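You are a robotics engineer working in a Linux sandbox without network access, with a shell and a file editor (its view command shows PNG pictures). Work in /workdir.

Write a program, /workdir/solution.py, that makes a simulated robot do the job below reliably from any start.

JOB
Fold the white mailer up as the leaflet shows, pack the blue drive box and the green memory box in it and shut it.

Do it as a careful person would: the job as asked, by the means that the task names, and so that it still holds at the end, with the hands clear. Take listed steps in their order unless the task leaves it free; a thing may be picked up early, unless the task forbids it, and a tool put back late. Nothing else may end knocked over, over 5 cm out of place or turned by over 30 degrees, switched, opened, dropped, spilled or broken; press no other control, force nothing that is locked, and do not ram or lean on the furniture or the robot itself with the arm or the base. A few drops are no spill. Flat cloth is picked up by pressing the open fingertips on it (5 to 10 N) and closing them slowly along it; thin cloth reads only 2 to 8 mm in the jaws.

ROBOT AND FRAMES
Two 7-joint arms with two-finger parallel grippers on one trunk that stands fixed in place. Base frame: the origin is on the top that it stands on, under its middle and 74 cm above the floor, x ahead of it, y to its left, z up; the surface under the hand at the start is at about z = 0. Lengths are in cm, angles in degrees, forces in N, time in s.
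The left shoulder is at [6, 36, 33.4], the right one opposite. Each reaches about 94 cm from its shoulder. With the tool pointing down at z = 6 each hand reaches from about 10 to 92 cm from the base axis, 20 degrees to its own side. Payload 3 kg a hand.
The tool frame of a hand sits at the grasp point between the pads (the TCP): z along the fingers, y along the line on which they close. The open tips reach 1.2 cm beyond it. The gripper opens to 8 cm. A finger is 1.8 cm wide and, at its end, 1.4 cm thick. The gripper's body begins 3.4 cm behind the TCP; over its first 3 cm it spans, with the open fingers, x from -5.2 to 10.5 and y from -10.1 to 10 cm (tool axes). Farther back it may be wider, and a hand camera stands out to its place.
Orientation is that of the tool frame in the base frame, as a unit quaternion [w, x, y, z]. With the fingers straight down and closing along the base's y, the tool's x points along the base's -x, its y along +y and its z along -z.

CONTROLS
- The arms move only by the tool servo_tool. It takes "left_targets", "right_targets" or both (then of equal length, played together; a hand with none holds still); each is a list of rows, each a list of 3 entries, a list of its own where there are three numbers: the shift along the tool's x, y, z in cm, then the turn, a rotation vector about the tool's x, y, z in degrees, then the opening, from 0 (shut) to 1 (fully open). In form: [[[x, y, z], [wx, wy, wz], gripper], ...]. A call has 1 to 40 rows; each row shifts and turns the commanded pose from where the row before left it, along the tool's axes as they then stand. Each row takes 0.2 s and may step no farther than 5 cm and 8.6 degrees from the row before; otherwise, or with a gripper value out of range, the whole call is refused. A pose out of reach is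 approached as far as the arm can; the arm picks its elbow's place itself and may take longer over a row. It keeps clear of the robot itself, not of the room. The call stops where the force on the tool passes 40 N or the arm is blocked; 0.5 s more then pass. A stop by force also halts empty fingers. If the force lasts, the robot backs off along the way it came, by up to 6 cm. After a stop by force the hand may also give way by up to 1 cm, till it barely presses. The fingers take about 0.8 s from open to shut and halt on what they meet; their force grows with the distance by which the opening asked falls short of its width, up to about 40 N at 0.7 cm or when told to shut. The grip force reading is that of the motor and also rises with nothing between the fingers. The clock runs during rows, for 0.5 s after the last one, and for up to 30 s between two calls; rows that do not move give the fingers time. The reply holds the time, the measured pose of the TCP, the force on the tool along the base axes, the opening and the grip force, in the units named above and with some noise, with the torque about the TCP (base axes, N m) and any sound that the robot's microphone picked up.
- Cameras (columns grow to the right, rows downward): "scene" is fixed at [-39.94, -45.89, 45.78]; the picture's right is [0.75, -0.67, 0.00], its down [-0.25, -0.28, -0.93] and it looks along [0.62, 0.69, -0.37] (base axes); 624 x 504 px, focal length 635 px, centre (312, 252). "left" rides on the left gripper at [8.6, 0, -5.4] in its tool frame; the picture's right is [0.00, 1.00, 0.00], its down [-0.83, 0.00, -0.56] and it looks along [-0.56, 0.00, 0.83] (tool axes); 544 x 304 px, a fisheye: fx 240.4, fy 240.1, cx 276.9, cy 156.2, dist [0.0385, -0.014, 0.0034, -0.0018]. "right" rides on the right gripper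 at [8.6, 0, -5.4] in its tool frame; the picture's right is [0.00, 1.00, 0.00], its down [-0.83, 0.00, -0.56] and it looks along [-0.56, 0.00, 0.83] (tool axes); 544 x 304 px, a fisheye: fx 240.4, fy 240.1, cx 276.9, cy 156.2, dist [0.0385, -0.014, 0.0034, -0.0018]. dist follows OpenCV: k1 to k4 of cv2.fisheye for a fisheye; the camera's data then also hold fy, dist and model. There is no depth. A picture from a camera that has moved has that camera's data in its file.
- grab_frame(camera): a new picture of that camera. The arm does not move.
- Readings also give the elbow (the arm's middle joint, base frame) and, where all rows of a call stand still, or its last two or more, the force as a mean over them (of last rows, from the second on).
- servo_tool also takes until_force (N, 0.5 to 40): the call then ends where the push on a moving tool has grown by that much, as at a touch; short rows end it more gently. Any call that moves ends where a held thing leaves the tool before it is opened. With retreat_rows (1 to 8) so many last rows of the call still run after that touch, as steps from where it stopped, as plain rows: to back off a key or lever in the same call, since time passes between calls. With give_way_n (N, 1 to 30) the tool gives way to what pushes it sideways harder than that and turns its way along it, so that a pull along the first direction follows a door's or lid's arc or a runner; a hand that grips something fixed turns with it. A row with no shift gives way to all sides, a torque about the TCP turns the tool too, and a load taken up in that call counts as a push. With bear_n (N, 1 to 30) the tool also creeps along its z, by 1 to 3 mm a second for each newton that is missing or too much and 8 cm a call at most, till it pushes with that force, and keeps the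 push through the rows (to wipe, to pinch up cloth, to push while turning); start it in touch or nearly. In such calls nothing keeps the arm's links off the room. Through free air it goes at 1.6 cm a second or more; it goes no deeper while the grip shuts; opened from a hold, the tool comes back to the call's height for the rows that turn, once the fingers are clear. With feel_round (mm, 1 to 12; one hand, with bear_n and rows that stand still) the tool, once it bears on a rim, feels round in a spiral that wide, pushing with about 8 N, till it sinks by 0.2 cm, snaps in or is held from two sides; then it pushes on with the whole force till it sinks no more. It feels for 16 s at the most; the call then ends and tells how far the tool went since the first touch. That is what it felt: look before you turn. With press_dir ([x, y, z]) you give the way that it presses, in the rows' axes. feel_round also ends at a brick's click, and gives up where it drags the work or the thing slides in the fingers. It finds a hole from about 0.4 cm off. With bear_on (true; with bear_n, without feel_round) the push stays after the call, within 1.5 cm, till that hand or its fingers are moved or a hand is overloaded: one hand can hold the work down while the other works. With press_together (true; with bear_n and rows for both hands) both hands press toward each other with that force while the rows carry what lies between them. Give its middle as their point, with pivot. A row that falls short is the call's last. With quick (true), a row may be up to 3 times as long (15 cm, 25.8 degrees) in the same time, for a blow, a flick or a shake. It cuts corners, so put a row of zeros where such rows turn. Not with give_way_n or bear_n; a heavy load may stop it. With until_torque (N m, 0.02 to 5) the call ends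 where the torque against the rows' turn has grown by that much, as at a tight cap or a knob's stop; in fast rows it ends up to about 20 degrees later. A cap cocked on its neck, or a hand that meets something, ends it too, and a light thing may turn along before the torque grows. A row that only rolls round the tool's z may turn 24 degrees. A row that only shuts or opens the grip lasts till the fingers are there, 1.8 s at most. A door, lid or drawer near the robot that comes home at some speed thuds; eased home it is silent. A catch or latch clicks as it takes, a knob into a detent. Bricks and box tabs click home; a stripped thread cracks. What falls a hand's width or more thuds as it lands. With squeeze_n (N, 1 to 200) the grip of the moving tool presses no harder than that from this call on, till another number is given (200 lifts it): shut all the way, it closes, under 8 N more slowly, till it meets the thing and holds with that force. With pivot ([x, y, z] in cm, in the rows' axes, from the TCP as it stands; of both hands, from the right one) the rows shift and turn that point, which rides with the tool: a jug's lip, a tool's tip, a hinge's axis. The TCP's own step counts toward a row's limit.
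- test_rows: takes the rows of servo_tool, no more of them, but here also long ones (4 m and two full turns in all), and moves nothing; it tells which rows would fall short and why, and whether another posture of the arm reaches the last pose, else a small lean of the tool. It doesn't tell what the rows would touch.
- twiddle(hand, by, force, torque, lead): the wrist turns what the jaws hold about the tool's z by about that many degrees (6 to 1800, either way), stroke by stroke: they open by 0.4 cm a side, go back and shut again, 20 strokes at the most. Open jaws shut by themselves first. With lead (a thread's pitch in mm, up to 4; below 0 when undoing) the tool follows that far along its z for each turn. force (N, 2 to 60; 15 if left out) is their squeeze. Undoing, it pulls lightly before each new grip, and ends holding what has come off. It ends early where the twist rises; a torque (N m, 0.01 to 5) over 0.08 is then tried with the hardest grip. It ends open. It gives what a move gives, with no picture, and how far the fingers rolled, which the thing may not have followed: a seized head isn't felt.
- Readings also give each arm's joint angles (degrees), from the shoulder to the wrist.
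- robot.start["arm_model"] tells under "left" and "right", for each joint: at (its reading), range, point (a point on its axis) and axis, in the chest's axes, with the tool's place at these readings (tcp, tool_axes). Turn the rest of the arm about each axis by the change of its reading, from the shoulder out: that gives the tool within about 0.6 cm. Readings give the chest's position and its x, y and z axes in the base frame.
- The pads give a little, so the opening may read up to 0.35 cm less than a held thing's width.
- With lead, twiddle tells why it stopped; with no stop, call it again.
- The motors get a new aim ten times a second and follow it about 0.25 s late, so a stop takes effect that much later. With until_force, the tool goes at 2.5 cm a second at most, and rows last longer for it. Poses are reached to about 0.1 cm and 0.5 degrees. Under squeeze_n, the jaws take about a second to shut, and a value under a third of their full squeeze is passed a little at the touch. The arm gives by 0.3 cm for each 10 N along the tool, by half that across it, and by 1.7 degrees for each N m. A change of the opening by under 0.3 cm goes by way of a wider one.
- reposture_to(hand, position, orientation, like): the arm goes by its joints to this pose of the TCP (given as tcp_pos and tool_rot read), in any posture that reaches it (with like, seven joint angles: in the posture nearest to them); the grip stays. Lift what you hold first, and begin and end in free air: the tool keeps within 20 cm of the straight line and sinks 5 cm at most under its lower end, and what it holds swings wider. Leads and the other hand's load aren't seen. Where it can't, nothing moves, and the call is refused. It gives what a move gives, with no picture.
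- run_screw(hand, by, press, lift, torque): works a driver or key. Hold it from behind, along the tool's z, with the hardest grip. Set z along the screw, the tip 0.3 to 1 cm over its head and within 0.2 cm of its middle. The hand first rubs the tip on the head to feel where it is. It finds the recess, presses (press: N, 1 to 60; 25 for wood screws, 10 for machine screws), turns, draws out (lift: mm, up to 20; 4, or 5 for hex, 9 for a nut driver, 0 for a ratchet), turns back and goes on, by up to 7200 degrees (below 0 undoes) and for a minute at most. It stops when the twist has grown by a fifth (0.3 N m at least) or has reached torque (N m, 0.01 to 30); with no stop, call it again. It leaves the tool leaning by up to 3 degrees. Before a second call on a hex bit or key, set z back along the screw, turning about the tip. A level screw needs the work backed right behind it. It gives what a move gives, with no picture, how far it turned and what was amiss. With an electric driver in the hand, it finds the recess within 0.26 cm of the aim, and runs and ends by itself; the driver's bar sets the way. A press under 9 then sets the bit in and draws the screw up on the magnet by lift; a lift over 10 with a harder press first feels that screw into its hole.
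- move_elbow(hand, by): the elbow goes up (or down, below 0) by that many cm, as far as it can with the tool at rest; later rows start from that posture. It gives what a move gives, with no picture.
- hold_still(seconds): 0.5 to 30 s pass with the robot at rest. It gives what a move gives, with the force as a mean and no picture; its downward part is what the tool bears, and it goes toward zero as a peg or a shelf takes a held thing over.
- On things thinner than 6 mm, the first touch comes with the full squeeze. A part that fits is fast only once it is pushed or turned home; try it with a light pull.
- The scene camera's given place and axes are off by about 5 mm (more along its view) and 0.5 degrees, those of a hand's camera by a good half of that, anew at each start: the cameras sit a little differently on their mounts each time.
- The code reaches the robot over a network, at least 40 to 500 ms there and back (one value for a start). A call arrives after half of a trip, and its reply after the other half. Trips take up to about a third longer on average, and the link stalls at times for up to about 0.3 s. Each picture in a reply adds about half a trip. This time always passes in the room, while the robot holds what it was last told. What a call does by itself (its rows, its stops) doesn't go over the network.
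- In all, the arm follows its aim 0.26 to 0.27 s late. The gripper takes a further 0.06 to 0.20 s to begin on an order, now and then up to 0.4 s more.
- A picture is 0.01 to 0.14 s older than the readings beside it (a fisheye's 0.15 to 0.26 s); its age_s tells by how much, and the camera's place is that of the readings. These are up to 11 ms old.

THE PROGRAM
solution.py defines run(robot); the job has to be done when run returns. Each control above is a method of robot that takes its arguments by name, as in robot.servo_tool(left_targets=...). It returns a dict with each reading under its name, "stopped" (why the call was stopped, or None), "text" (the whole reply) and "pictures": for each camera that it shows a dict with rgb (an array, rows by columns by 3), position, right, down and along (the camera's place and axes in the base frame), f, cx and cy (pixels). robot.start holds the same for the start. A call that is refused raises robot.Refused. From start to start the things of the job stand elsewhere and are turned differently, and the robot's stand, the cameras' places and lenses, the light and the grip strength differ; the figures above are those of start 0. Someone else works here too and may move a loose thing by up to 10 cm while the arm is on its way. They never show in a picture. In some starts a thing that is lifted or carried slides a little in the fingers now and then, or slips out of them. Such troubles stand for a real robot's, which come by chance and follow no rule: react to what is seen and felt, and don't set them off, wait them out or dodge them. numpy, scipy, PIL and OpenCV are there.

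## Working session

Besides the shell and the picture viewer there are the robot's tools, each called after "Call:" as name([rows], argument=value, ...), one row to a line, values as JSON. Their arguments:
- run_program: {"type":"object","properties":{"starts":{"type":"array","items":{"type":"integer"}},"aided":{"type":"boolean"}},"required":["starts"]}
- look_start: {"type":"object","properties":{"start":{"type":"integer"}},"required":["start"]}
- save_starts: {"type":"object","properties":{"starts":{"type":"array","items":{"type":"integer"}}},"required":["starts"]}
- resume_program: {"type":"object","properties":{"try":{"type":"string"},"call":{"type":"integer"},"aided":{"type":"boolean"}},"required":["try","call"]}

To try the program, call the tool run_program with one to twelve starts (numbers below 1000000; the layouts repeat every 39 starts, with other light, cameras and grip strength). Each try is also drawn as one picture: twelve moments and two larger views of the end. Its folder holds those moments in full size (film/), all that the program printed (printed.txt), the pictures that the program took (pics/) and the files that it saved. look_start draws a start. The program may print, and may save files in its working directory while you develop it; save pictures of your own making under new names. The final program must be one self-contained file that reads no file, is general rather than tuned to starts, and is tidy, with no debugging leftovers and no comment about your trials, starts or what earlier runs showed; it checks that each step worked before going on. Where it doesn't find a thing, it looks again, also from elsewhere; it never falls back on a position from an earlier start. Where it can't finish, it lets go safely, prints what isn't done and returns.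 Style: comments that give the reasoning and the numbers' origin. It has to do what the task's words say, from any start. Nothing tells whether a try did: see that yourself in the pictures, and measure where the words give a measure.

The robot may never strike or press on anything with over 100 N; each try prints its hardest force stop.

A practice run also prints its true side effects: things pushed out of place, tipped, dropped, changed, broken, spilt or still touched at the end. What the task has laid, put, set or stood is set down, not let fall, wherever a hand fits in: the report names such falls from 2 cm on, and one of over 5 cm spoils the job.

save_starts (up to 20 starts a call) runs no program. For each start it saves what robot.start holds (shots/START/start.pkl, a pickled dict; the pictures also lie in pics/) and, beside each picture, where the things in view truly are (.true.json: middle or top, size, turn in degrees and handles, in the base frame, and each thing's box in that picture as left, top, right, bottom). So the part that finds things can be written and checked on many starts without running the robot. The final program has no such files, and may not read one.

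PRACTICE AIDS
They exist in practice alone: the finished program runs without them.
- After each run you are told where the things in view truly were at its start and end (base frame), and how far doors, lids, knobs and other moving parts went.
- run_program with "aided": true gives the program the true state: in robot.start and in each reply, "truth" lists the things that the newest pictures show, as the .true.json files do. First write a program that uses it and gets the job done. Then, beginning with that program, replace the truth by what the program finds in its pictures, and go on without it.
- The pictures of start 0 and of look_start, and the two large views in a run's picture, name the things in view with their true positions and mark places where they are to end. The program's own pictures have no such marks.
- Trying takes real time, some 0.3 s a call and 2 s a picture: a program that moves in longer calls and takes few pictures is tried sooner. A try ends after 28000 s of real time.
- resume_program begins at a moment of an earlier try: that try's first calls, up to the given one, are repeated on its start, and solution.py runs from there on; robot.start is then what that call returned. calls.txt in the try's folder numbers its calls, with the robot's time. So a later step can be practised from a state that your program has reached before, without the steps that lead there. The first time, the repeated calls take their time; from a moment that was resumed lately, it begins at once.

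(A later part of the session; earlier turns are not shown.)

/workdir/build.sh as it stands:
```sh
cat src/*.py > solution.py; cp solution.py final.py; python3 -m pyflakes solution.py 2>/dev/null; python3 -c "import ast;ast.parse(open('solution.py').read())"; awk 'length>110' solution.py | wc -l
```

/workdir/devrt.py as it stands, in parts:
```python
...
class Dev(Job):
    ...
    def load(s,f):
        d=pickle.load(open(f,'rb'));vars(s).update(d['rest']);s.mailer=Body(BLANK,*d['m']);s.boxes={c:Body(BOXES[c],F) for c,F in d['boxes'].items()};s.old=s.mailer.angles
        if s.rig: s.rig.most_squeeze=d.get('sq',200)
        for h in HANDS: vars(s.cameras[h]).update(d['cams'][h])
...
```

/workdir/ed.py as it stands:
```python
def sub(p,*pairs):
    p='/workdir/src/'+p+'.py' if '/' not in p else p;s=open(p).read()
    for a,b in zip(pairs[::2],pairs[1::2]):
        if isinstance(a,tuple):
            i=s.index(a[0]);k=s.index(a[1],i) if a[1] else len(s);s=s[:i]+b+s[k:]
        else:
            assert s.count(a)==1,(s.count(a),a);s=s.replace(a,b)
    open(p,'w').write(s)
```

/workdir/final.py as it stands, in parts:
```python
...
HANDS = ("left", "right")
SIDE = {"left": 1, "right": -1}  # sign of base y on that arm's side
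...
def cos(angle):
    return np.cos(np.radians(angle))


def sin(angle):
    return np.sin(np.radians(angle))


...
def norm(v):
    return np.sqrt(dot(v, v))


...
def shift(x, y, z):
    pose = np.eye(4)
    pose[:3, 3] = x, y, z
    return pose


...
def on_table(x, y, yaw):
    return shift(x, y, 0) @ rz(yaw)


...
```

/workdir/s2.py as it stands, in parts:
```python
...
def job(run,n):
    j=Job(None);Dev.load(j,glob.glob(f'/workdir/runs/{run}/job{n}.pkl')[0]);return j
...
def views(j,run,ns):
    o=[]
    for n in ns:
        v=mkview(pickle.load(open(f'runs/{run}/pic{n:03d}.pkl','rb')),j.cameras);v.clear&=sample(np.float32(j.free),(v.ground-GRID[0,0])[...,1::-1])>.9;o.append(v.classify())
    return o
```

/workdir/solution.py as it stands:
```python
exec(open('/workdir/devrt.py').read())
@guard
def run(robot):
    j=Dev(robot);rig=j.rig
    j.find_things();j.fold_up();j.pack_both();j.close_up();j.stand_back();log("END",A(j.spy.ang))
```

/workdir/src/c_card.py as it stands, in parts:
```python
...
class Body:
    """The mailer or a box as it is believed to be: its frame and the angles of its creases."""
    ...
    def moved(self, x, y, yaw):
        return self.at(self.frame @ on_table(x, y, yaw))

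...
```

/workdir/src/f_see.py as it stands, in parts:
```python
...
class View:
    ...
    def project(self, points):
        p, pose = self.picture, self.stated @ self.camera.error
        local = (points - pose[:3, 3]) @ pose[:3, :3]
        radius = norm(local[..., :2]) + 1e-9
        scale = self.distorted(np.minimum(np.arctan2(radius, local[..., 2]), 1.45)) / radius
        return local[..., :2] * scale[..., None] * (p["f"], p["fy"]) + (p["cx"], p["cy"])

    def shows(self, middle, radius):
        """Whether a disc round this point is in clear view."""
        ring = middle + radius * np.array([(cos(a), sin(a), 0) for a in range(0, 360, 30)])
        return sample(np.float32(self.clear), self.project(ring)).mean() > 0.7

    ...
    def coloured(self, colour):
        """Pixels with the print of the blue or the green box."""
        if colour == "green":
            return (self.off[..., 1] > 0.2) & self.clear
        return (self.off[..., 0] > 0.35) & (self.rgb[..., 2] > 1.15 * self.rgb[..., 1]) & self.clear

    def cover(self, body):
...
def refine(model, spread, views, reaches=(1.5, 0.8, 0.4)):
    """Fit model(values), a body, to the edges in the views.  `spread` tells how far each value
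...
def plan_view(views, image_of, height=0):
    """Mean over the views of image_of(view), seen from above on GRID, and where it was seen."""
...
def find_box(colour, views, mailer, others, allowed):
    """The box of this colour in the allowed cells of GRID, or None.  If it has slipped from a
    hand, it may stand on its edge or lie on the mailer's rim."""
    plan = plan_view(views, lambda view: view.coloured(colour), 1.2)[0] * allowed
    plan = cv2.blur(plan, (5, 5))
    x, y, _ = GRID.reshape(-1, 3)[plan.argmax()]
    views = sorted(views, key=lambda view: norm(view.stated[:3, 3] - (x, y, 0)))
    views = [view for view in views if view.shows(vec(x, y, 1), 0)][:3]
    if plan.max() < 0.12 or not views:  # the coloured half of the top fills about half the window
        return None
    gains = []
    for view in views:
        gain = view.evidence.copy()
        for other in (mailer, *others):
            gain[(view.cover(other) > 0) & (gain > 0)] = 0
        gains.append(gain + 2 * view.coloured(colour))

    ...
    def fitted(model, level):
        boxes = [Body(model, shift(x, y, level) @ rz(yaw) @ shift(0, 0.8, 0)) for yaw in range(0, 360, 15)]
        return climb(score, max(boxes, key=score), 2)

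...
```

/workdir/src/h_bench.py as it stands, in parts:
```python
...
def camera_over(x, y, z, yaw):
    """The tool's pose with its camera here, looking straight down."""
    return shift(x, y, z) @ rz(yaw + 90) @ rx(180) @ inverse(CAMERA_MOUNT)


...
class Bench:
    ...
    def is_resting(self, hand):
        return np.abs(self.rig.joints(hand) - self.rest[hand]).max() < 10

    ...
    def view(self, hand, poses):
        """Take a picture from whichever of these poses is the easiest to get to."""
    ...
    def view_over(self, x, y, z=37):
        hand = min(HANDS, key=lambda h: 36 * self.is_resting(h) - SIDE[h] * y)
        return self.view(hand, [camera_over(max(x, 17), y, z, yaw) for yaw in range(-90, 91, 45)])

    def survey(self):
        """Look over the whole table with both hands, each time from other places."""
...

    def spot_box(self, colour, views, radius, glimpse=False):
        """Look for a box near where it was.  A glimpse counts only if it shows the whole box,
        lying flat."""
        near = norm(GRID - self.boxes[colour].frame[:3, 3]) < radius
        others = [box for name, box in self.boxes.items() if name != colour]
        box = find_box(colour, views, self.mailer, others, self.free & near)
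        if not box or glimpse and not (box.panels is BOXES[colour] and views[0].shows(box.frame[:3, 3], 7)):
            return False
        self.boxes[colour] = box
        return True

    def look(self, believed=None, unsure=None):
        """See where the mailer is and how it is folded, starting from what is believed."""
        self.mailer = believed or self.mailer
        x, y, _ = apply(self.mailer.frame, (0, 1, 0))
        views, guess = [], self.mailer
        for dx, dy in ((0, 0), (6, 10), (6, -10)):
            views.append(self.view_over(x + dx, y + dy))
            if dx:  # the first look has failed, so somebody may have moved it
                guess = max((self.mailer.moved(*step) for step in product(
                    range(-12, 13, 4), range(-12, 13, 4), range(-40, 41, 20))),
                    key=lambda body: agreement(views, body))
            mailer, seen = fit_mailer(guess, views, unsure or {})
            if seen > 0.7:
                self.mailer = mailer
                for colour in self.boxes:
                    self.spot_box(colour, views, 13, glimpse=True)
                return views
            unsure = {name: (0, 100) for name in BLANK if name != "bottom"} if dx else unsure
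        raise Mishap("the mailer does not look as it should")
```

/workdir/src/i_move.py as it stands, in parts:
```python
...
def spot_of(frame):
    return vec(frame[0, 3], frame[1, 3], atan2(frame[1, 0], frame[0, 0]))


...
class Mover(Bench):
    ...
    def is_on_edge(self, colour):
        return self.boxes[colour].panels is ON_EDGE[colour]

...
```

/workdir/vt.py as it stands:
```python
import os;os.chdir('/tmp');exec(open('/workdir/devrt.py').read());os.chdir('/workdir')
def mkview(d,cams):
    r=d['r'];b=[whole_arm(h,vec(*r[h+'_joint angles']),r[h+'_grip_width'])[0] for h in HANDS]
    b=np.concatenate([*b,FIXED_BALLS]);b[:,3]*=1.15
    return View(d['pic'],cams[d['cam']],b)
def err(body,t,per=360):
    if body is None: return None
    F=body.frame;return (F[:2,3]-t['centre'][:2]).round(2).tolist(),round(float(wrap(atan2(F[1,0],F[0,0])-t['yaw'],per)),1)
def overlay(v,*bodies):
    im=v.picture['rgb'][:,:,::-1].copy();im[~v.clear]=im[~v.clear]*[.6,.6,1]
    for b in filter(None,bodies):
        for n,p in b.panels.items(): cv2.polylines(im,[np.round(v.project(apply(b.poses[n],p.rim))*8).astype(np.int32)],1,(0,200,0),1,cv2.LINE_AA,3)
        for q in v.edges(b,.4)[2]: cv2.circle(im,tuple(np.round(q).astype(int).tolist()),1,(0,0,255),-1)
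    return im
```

View /tmp/a.png

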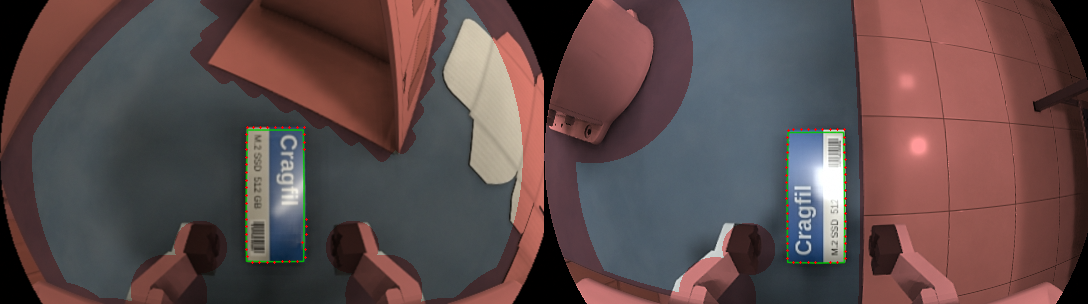

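```bash
cd /workdir && cat > t2.py <<'E'
from s2 import *
import vt
ims=[]
def rf(m,*a):
    b0=m(vec(0,0,0));o=refine(m,*a);print(spot_of(b0.frame),b0.panels is BOXES['blue'],o[1]);return o
vt.refine=rf
for run,n,jn,p in(('102_start22',49,18,(43,42,135)),('102_start25',38,17,None)):
    j=job(run,jn);v=views(j,run,[n])[0];d=pickle.load(open(f'runs/{run}/pic{n:03d}.pkl','rb'));t=d['T']['blue drive box']
    j.boxes['blue']=Body(BOXES['blue'],on_table(*t['centre'][:2],t['yaw']));print(j.spot_box('blue',[v],6))
    plan = plan_view([v], lambda view: view.coloured('blue'), 1.2)[0];print(cv2.blur(plan,(5,5)).max(),v.coloured('blue').sum(), np.percentile(v.off[v.cover(j.boxes['blue'])>0][:,0],[50,70,80,90,97]).round(2).tolist())
E
python3 t2.py
```

```text
[38.  43.  22.5] False 0.3076923076923077
False
0.24 1612 [-0.07, 0.18, 0.33, 0.5, 0.95]
[  29.3  -53.6 -165. ] True 0.2857142857142857
False
0.4 1464 [-0.01, 0.19, 0.32, 0.47, 0.77]
```

```bash
cd /workdir && python3 - <<'E'
from ed import sub
sub('f_see','''        boxes = [Body(model, shift(x, y, level) @ rz(yaw) @ shift(0, 0.8, 0)) for yaw in range(0, 360, 15)]
''','''        boxes = [Body(model, shift(x, y, level) @ rz(yaw) @ shift(along, 0.8, 0))
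                 for yaw, along in product(range(0, 360, 15), (-3, 0, 3))]
''','''    if plan.max() < 0.12 or not views:  # the coloured half of the top fills about half the window''','''    if plan.max() < 0.1 or not views:  # the print fills half the window, or a quarter in glare''')
sub('h_bench',('    def spot_box(','    def look('),'''    def spot_box(self, colour, views, radius, glimpse=False):
        """Look for a box near where it was.  A glimpse counts only if it shows the whole box,
        lying flat."""
        old = self.boxes[colour]
        others = [box for box in self.boxes.values() if box is not old]
        near = norm(GRID - old.frame[:3, 3]) < radius
        box = find_box(colour, views, self.mailer, others, self.free & near)
        if not box and views[0].shows(old.frame[:3, 3], 4):  # glare hides its print, but not its outline
            box, seen = refine(lambda values: old.moved(*values), (1, 1, 6), views)
            box = box if seen > 0.8 else None
        if not box or glimpse and not (box.panels is BOXES[colour] and views[0].shows(box.frame[:3, 3], 7)):
            return False
        self.boxes[colour] = box
        return True

''')
E
cat > t5.py <<'E'
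"box finder over all near pictures of given runs"
from s2 import *
import sys
for d_ in sorted(sum((glob.glob('runs/'+a) for a in sys.argv[1:]),[])):
  run=d_[5:];ns=sorted(int(os.path.basename(f)[3:-4]) for f in glob.glob(f'runs/{run}/job*.pkl'));o=[];N=0
  for f in sorted(glob.glob(f'runs/{run}/pic*.pkl')):
    n=int(f[-7:-4])
    if n<=ns[0] or n in ns: continue
    j=job(run,max(k for k in ns if k<n));d=pickle.load(open(f,'rb'));v=views(j,run,[n]);T={c:d['T'].get(k) for c,k in(('blue','blue drive box'),('green','green memory box'))}
    j.boxes={c:Body(BOXES[c],on_table(*t['centre'][:2],t['yaw'])) for c,t in T.items() if t}
    for c,t in T.items():
        if t and norm(vec(*t['centre'][:2])-v[0].stated[:2,3])<14 and t['centre'][2]<1:
            j.boxes[c]=j.boxes[c].moved(.5,.5,4);ok=j.spot_box(c,v,6);e=err(j.boxes[c],t,180);N+=1
            if not ok or norm(vec(*e[0]))>.35 or abs(e[1])>2 or j.is_on_edge(c): o.append(f'{n}{c[0]} {ok} {e}')
  print(run,N,*o)
E
export OMP_NUM_THREADS=1; python3 t5.py '102_*' '100_*' > /tmp/o1 & python3 t5.py '103_*' > /tmp/o2; wait; cat /tmp/o1 /tmp/o2
```

```text
100_start12 8 224g True ([0.27, 0.27], -0.3) 245b False ([-0.52, -0.48], 4.0)
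100_start13 6 29b True ([0.34, -0.1], -0.3) 39g True ([0.46, -0.04], -0.4) 270g True ([0.42, -0.05], -0.4) 281b True ([0.34, -0.1], -0.3)
100_start14 10 22g True ([0.3, -0.24], -0.4) 65g True ([0.42, -0.18], -0.8) 71g True ([0.36, -0.13], -0.7) 233g True ([0.37, -0.15], -0.7)
100_start15 8
100_start16 7
100_start17 4
100_start18 8 22b True ([-0.05, -0.38], -0.5) 200b True ([-0.03, -0.35], -0.7) 206b True ([0.21, 0.3], -0.3) 270g True ([0.23, -0.27], -0.4) 282b True ([-0.02, -0.51], -0.0)
100_start19 6 137g True ([0.24, 0.39], -0.2)
102_start20 12 232b True ([-0.04, -0.36], -0.7)
102_start21 6
102_start22 14 53b False ([-0.71, 0.0], 4.0) 221g True ([0.28, 0.27], 0.1)
102_start23 8
102_start24 8
102_start25 9 42b True ([1.15, -0.32], -23.5)
102_start27 6
102_start28 7 272b True ([-0.31, -0.17], -0.2)
103_start1 8 20g True ([-2.64, -0.63], 4.1) 27g True ([-0.16, -0.32], -0.1)
103_start21 6
103_start29 10 215b True ([0.02, -0.42], -0.7) 284b True ([-0.17, -0.38], -0.7)
103_start30 4
103_start31 6 37b True ([0.26, 0.27], 0.2)
103_start32 8 46b True ([0.32, -0.2], 0.7) 52b True ([0.2, -0.39], -0.6) 262g True ([0.33, -0.21], -0.8) 275b True ([0.18, -0.39], -0.6)
103_start33 7 246b False ([0.5, 0.5], 4.0)
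103_start34 13 161b False ([-0.5, -0.5], 4.0) 177b True ([0.39, -0.0], 0.0) 183b True ([0.4, 0.04], -0.0) 260b True ([0.4, 0.05], 0.1)
103_start35 14 21b True ([0.03, 0.53], -0.6) 37b False ([0.19, -0.68], 4.0) 54b True ([-0.08, 0.54], 0.2) 60b True ([-0.24, 0.48], 0.1)
103_start36 8 227g True ([0.41, 0.18], -0.1)
103_start37 8 255b False ([-0.5, -0.5], 4.0)
103_start38 9 174g True ([0.31, 0.21], -0.7) 289b True ([0.05, 0.38], 0.1)
```

```bash
cd /workdir && cat > t2.py <<'E'
from s2 import *
import vt
ims=[]
for run,n in(('100_start12',245),('102_start22',53),('102_start25',42),('103_start33',246),('103_start34',161),('103_start35',37)):
    ns=sorted(int(os.path.basename(f)[3:-4]) for f in glob.glob(f'runs/{run}/job*.pkl'))
    j=job(run,max(k for k in ns if k<n));v=views(j,run,[n])[0];d=pickle.load(open(f'runs/{run}/pic{n:03d}.pkl','rb'));t=d['T']['blue drive box']
    old=Body(BOXES['blue'],on_table(*t['centre'][:2],t['yaw']));b_,seen=refine(lambda values: old.moved(*values), (1, 1, 6), [v])
    plan = plan_view([v], lambda view: view.coloured('blue'), 1.2)[0];print(round(seen,2),v.shows(old.frame[:3,3],4),cv2.blur(plan,(5,5)).max(),v.coloured('blue').sum(),v.stated[:3,3]-old.frame[:3,3])
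    x,y=v.project(old.frame[:3,3][None])[0].astype(int);ims.append(cv2.resize(np.pad(overlay(v,b_),((60,60),(60,60),(0,0)))[y:y+120,x:x+120],None,fx=2.5,fy=2.5))
cv2.imwrite('/tmp/a.png',np.vstack([np.hstack(ims[:3]),np.hstack(ims[3:])]))
E
python3 t2.py
```

```text
0.68 True 0.07230469 156 [-1.6 -4.3 37. ]
0.75 True 0.040546875 23 [ 0.  -0.1 37. ]
0.96 True 0.16 95 [-0.1  0.3 37. ]
0.45 False 0.12 414 [ 5.4 -9.  14.6]Traceback (most recent call last):
  File "/workdir/t2.py", line 9, in <module>
    x,y=v.project(old.frame[:3,3][None])[0].astype(int);ims.append(cv2.resize(np.pad(overlay(v,b_),((60,60),(60,60),(0,0)))[y:y+120,x:x+120],None,fx=2.5,fy=2.5))
                                                                   ~~~~~~~~~~^^^^^^^^^^^^^^^^^^^^^^^^^^^^^^^^^^^^^^^^^^^^^^^^^^^^^^^^^^^^^^^^^^^^^^^^^^^^^^^^^^^
cv2.error: OpenCV(4.12.0) /io/opencv/modules/imgproc/src/resize.cpp:4208: error: (-215:Assertion failed) !ssize.empty() in function 'resize'
```

View /tmp/a.png

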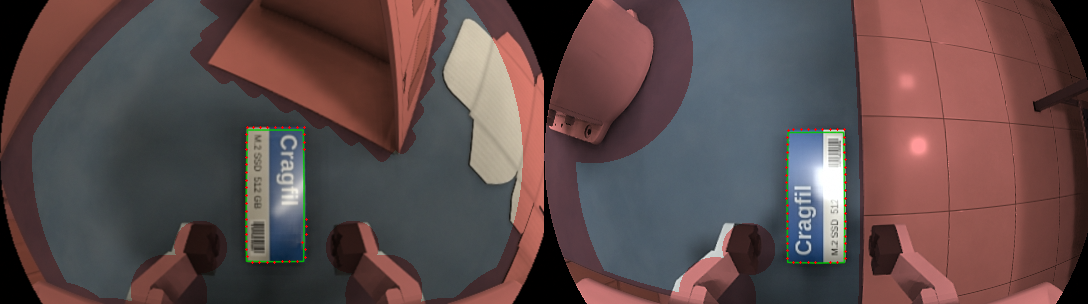

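```bash
cd /workdir && python3 - <<'E'
from ed import sub
sub('h_bench',('    def view_over(','    def survey('),'''    def view_over(self, x, y, aside=0):
        """Look down on a point from 37 cm.  Glossy print glares when seen from straight above, so
        the camera may stand aside, with the point in the half of the picture free of fingers."""
        hand = min(HANDS, key=lambda h: 36 * self.is_resting(h) - SIDE[h] * y)
        return self.view(hand, [camera_over(max(x + aside * cos(yaw), 17), y + aside * sin(yaw), 37, yaw)
                                for yaw in range(-90, 91, 45)])

''')
sub('i_move','''        if not (self.spot_box(colour, [self.view_over(x, y)], 16)
                or self.spot_box(colour, self.survey(), 100)):''','''        if not (self.spot_box(colour, [self.view_over(x, y, 13)], 16)
                or any(self.spot_box(colour, self.survey(), 100) for _ in range(3))):''')
E
sh build.sh; wc -l solution.py
```

```text
0
2062 solution.py
```

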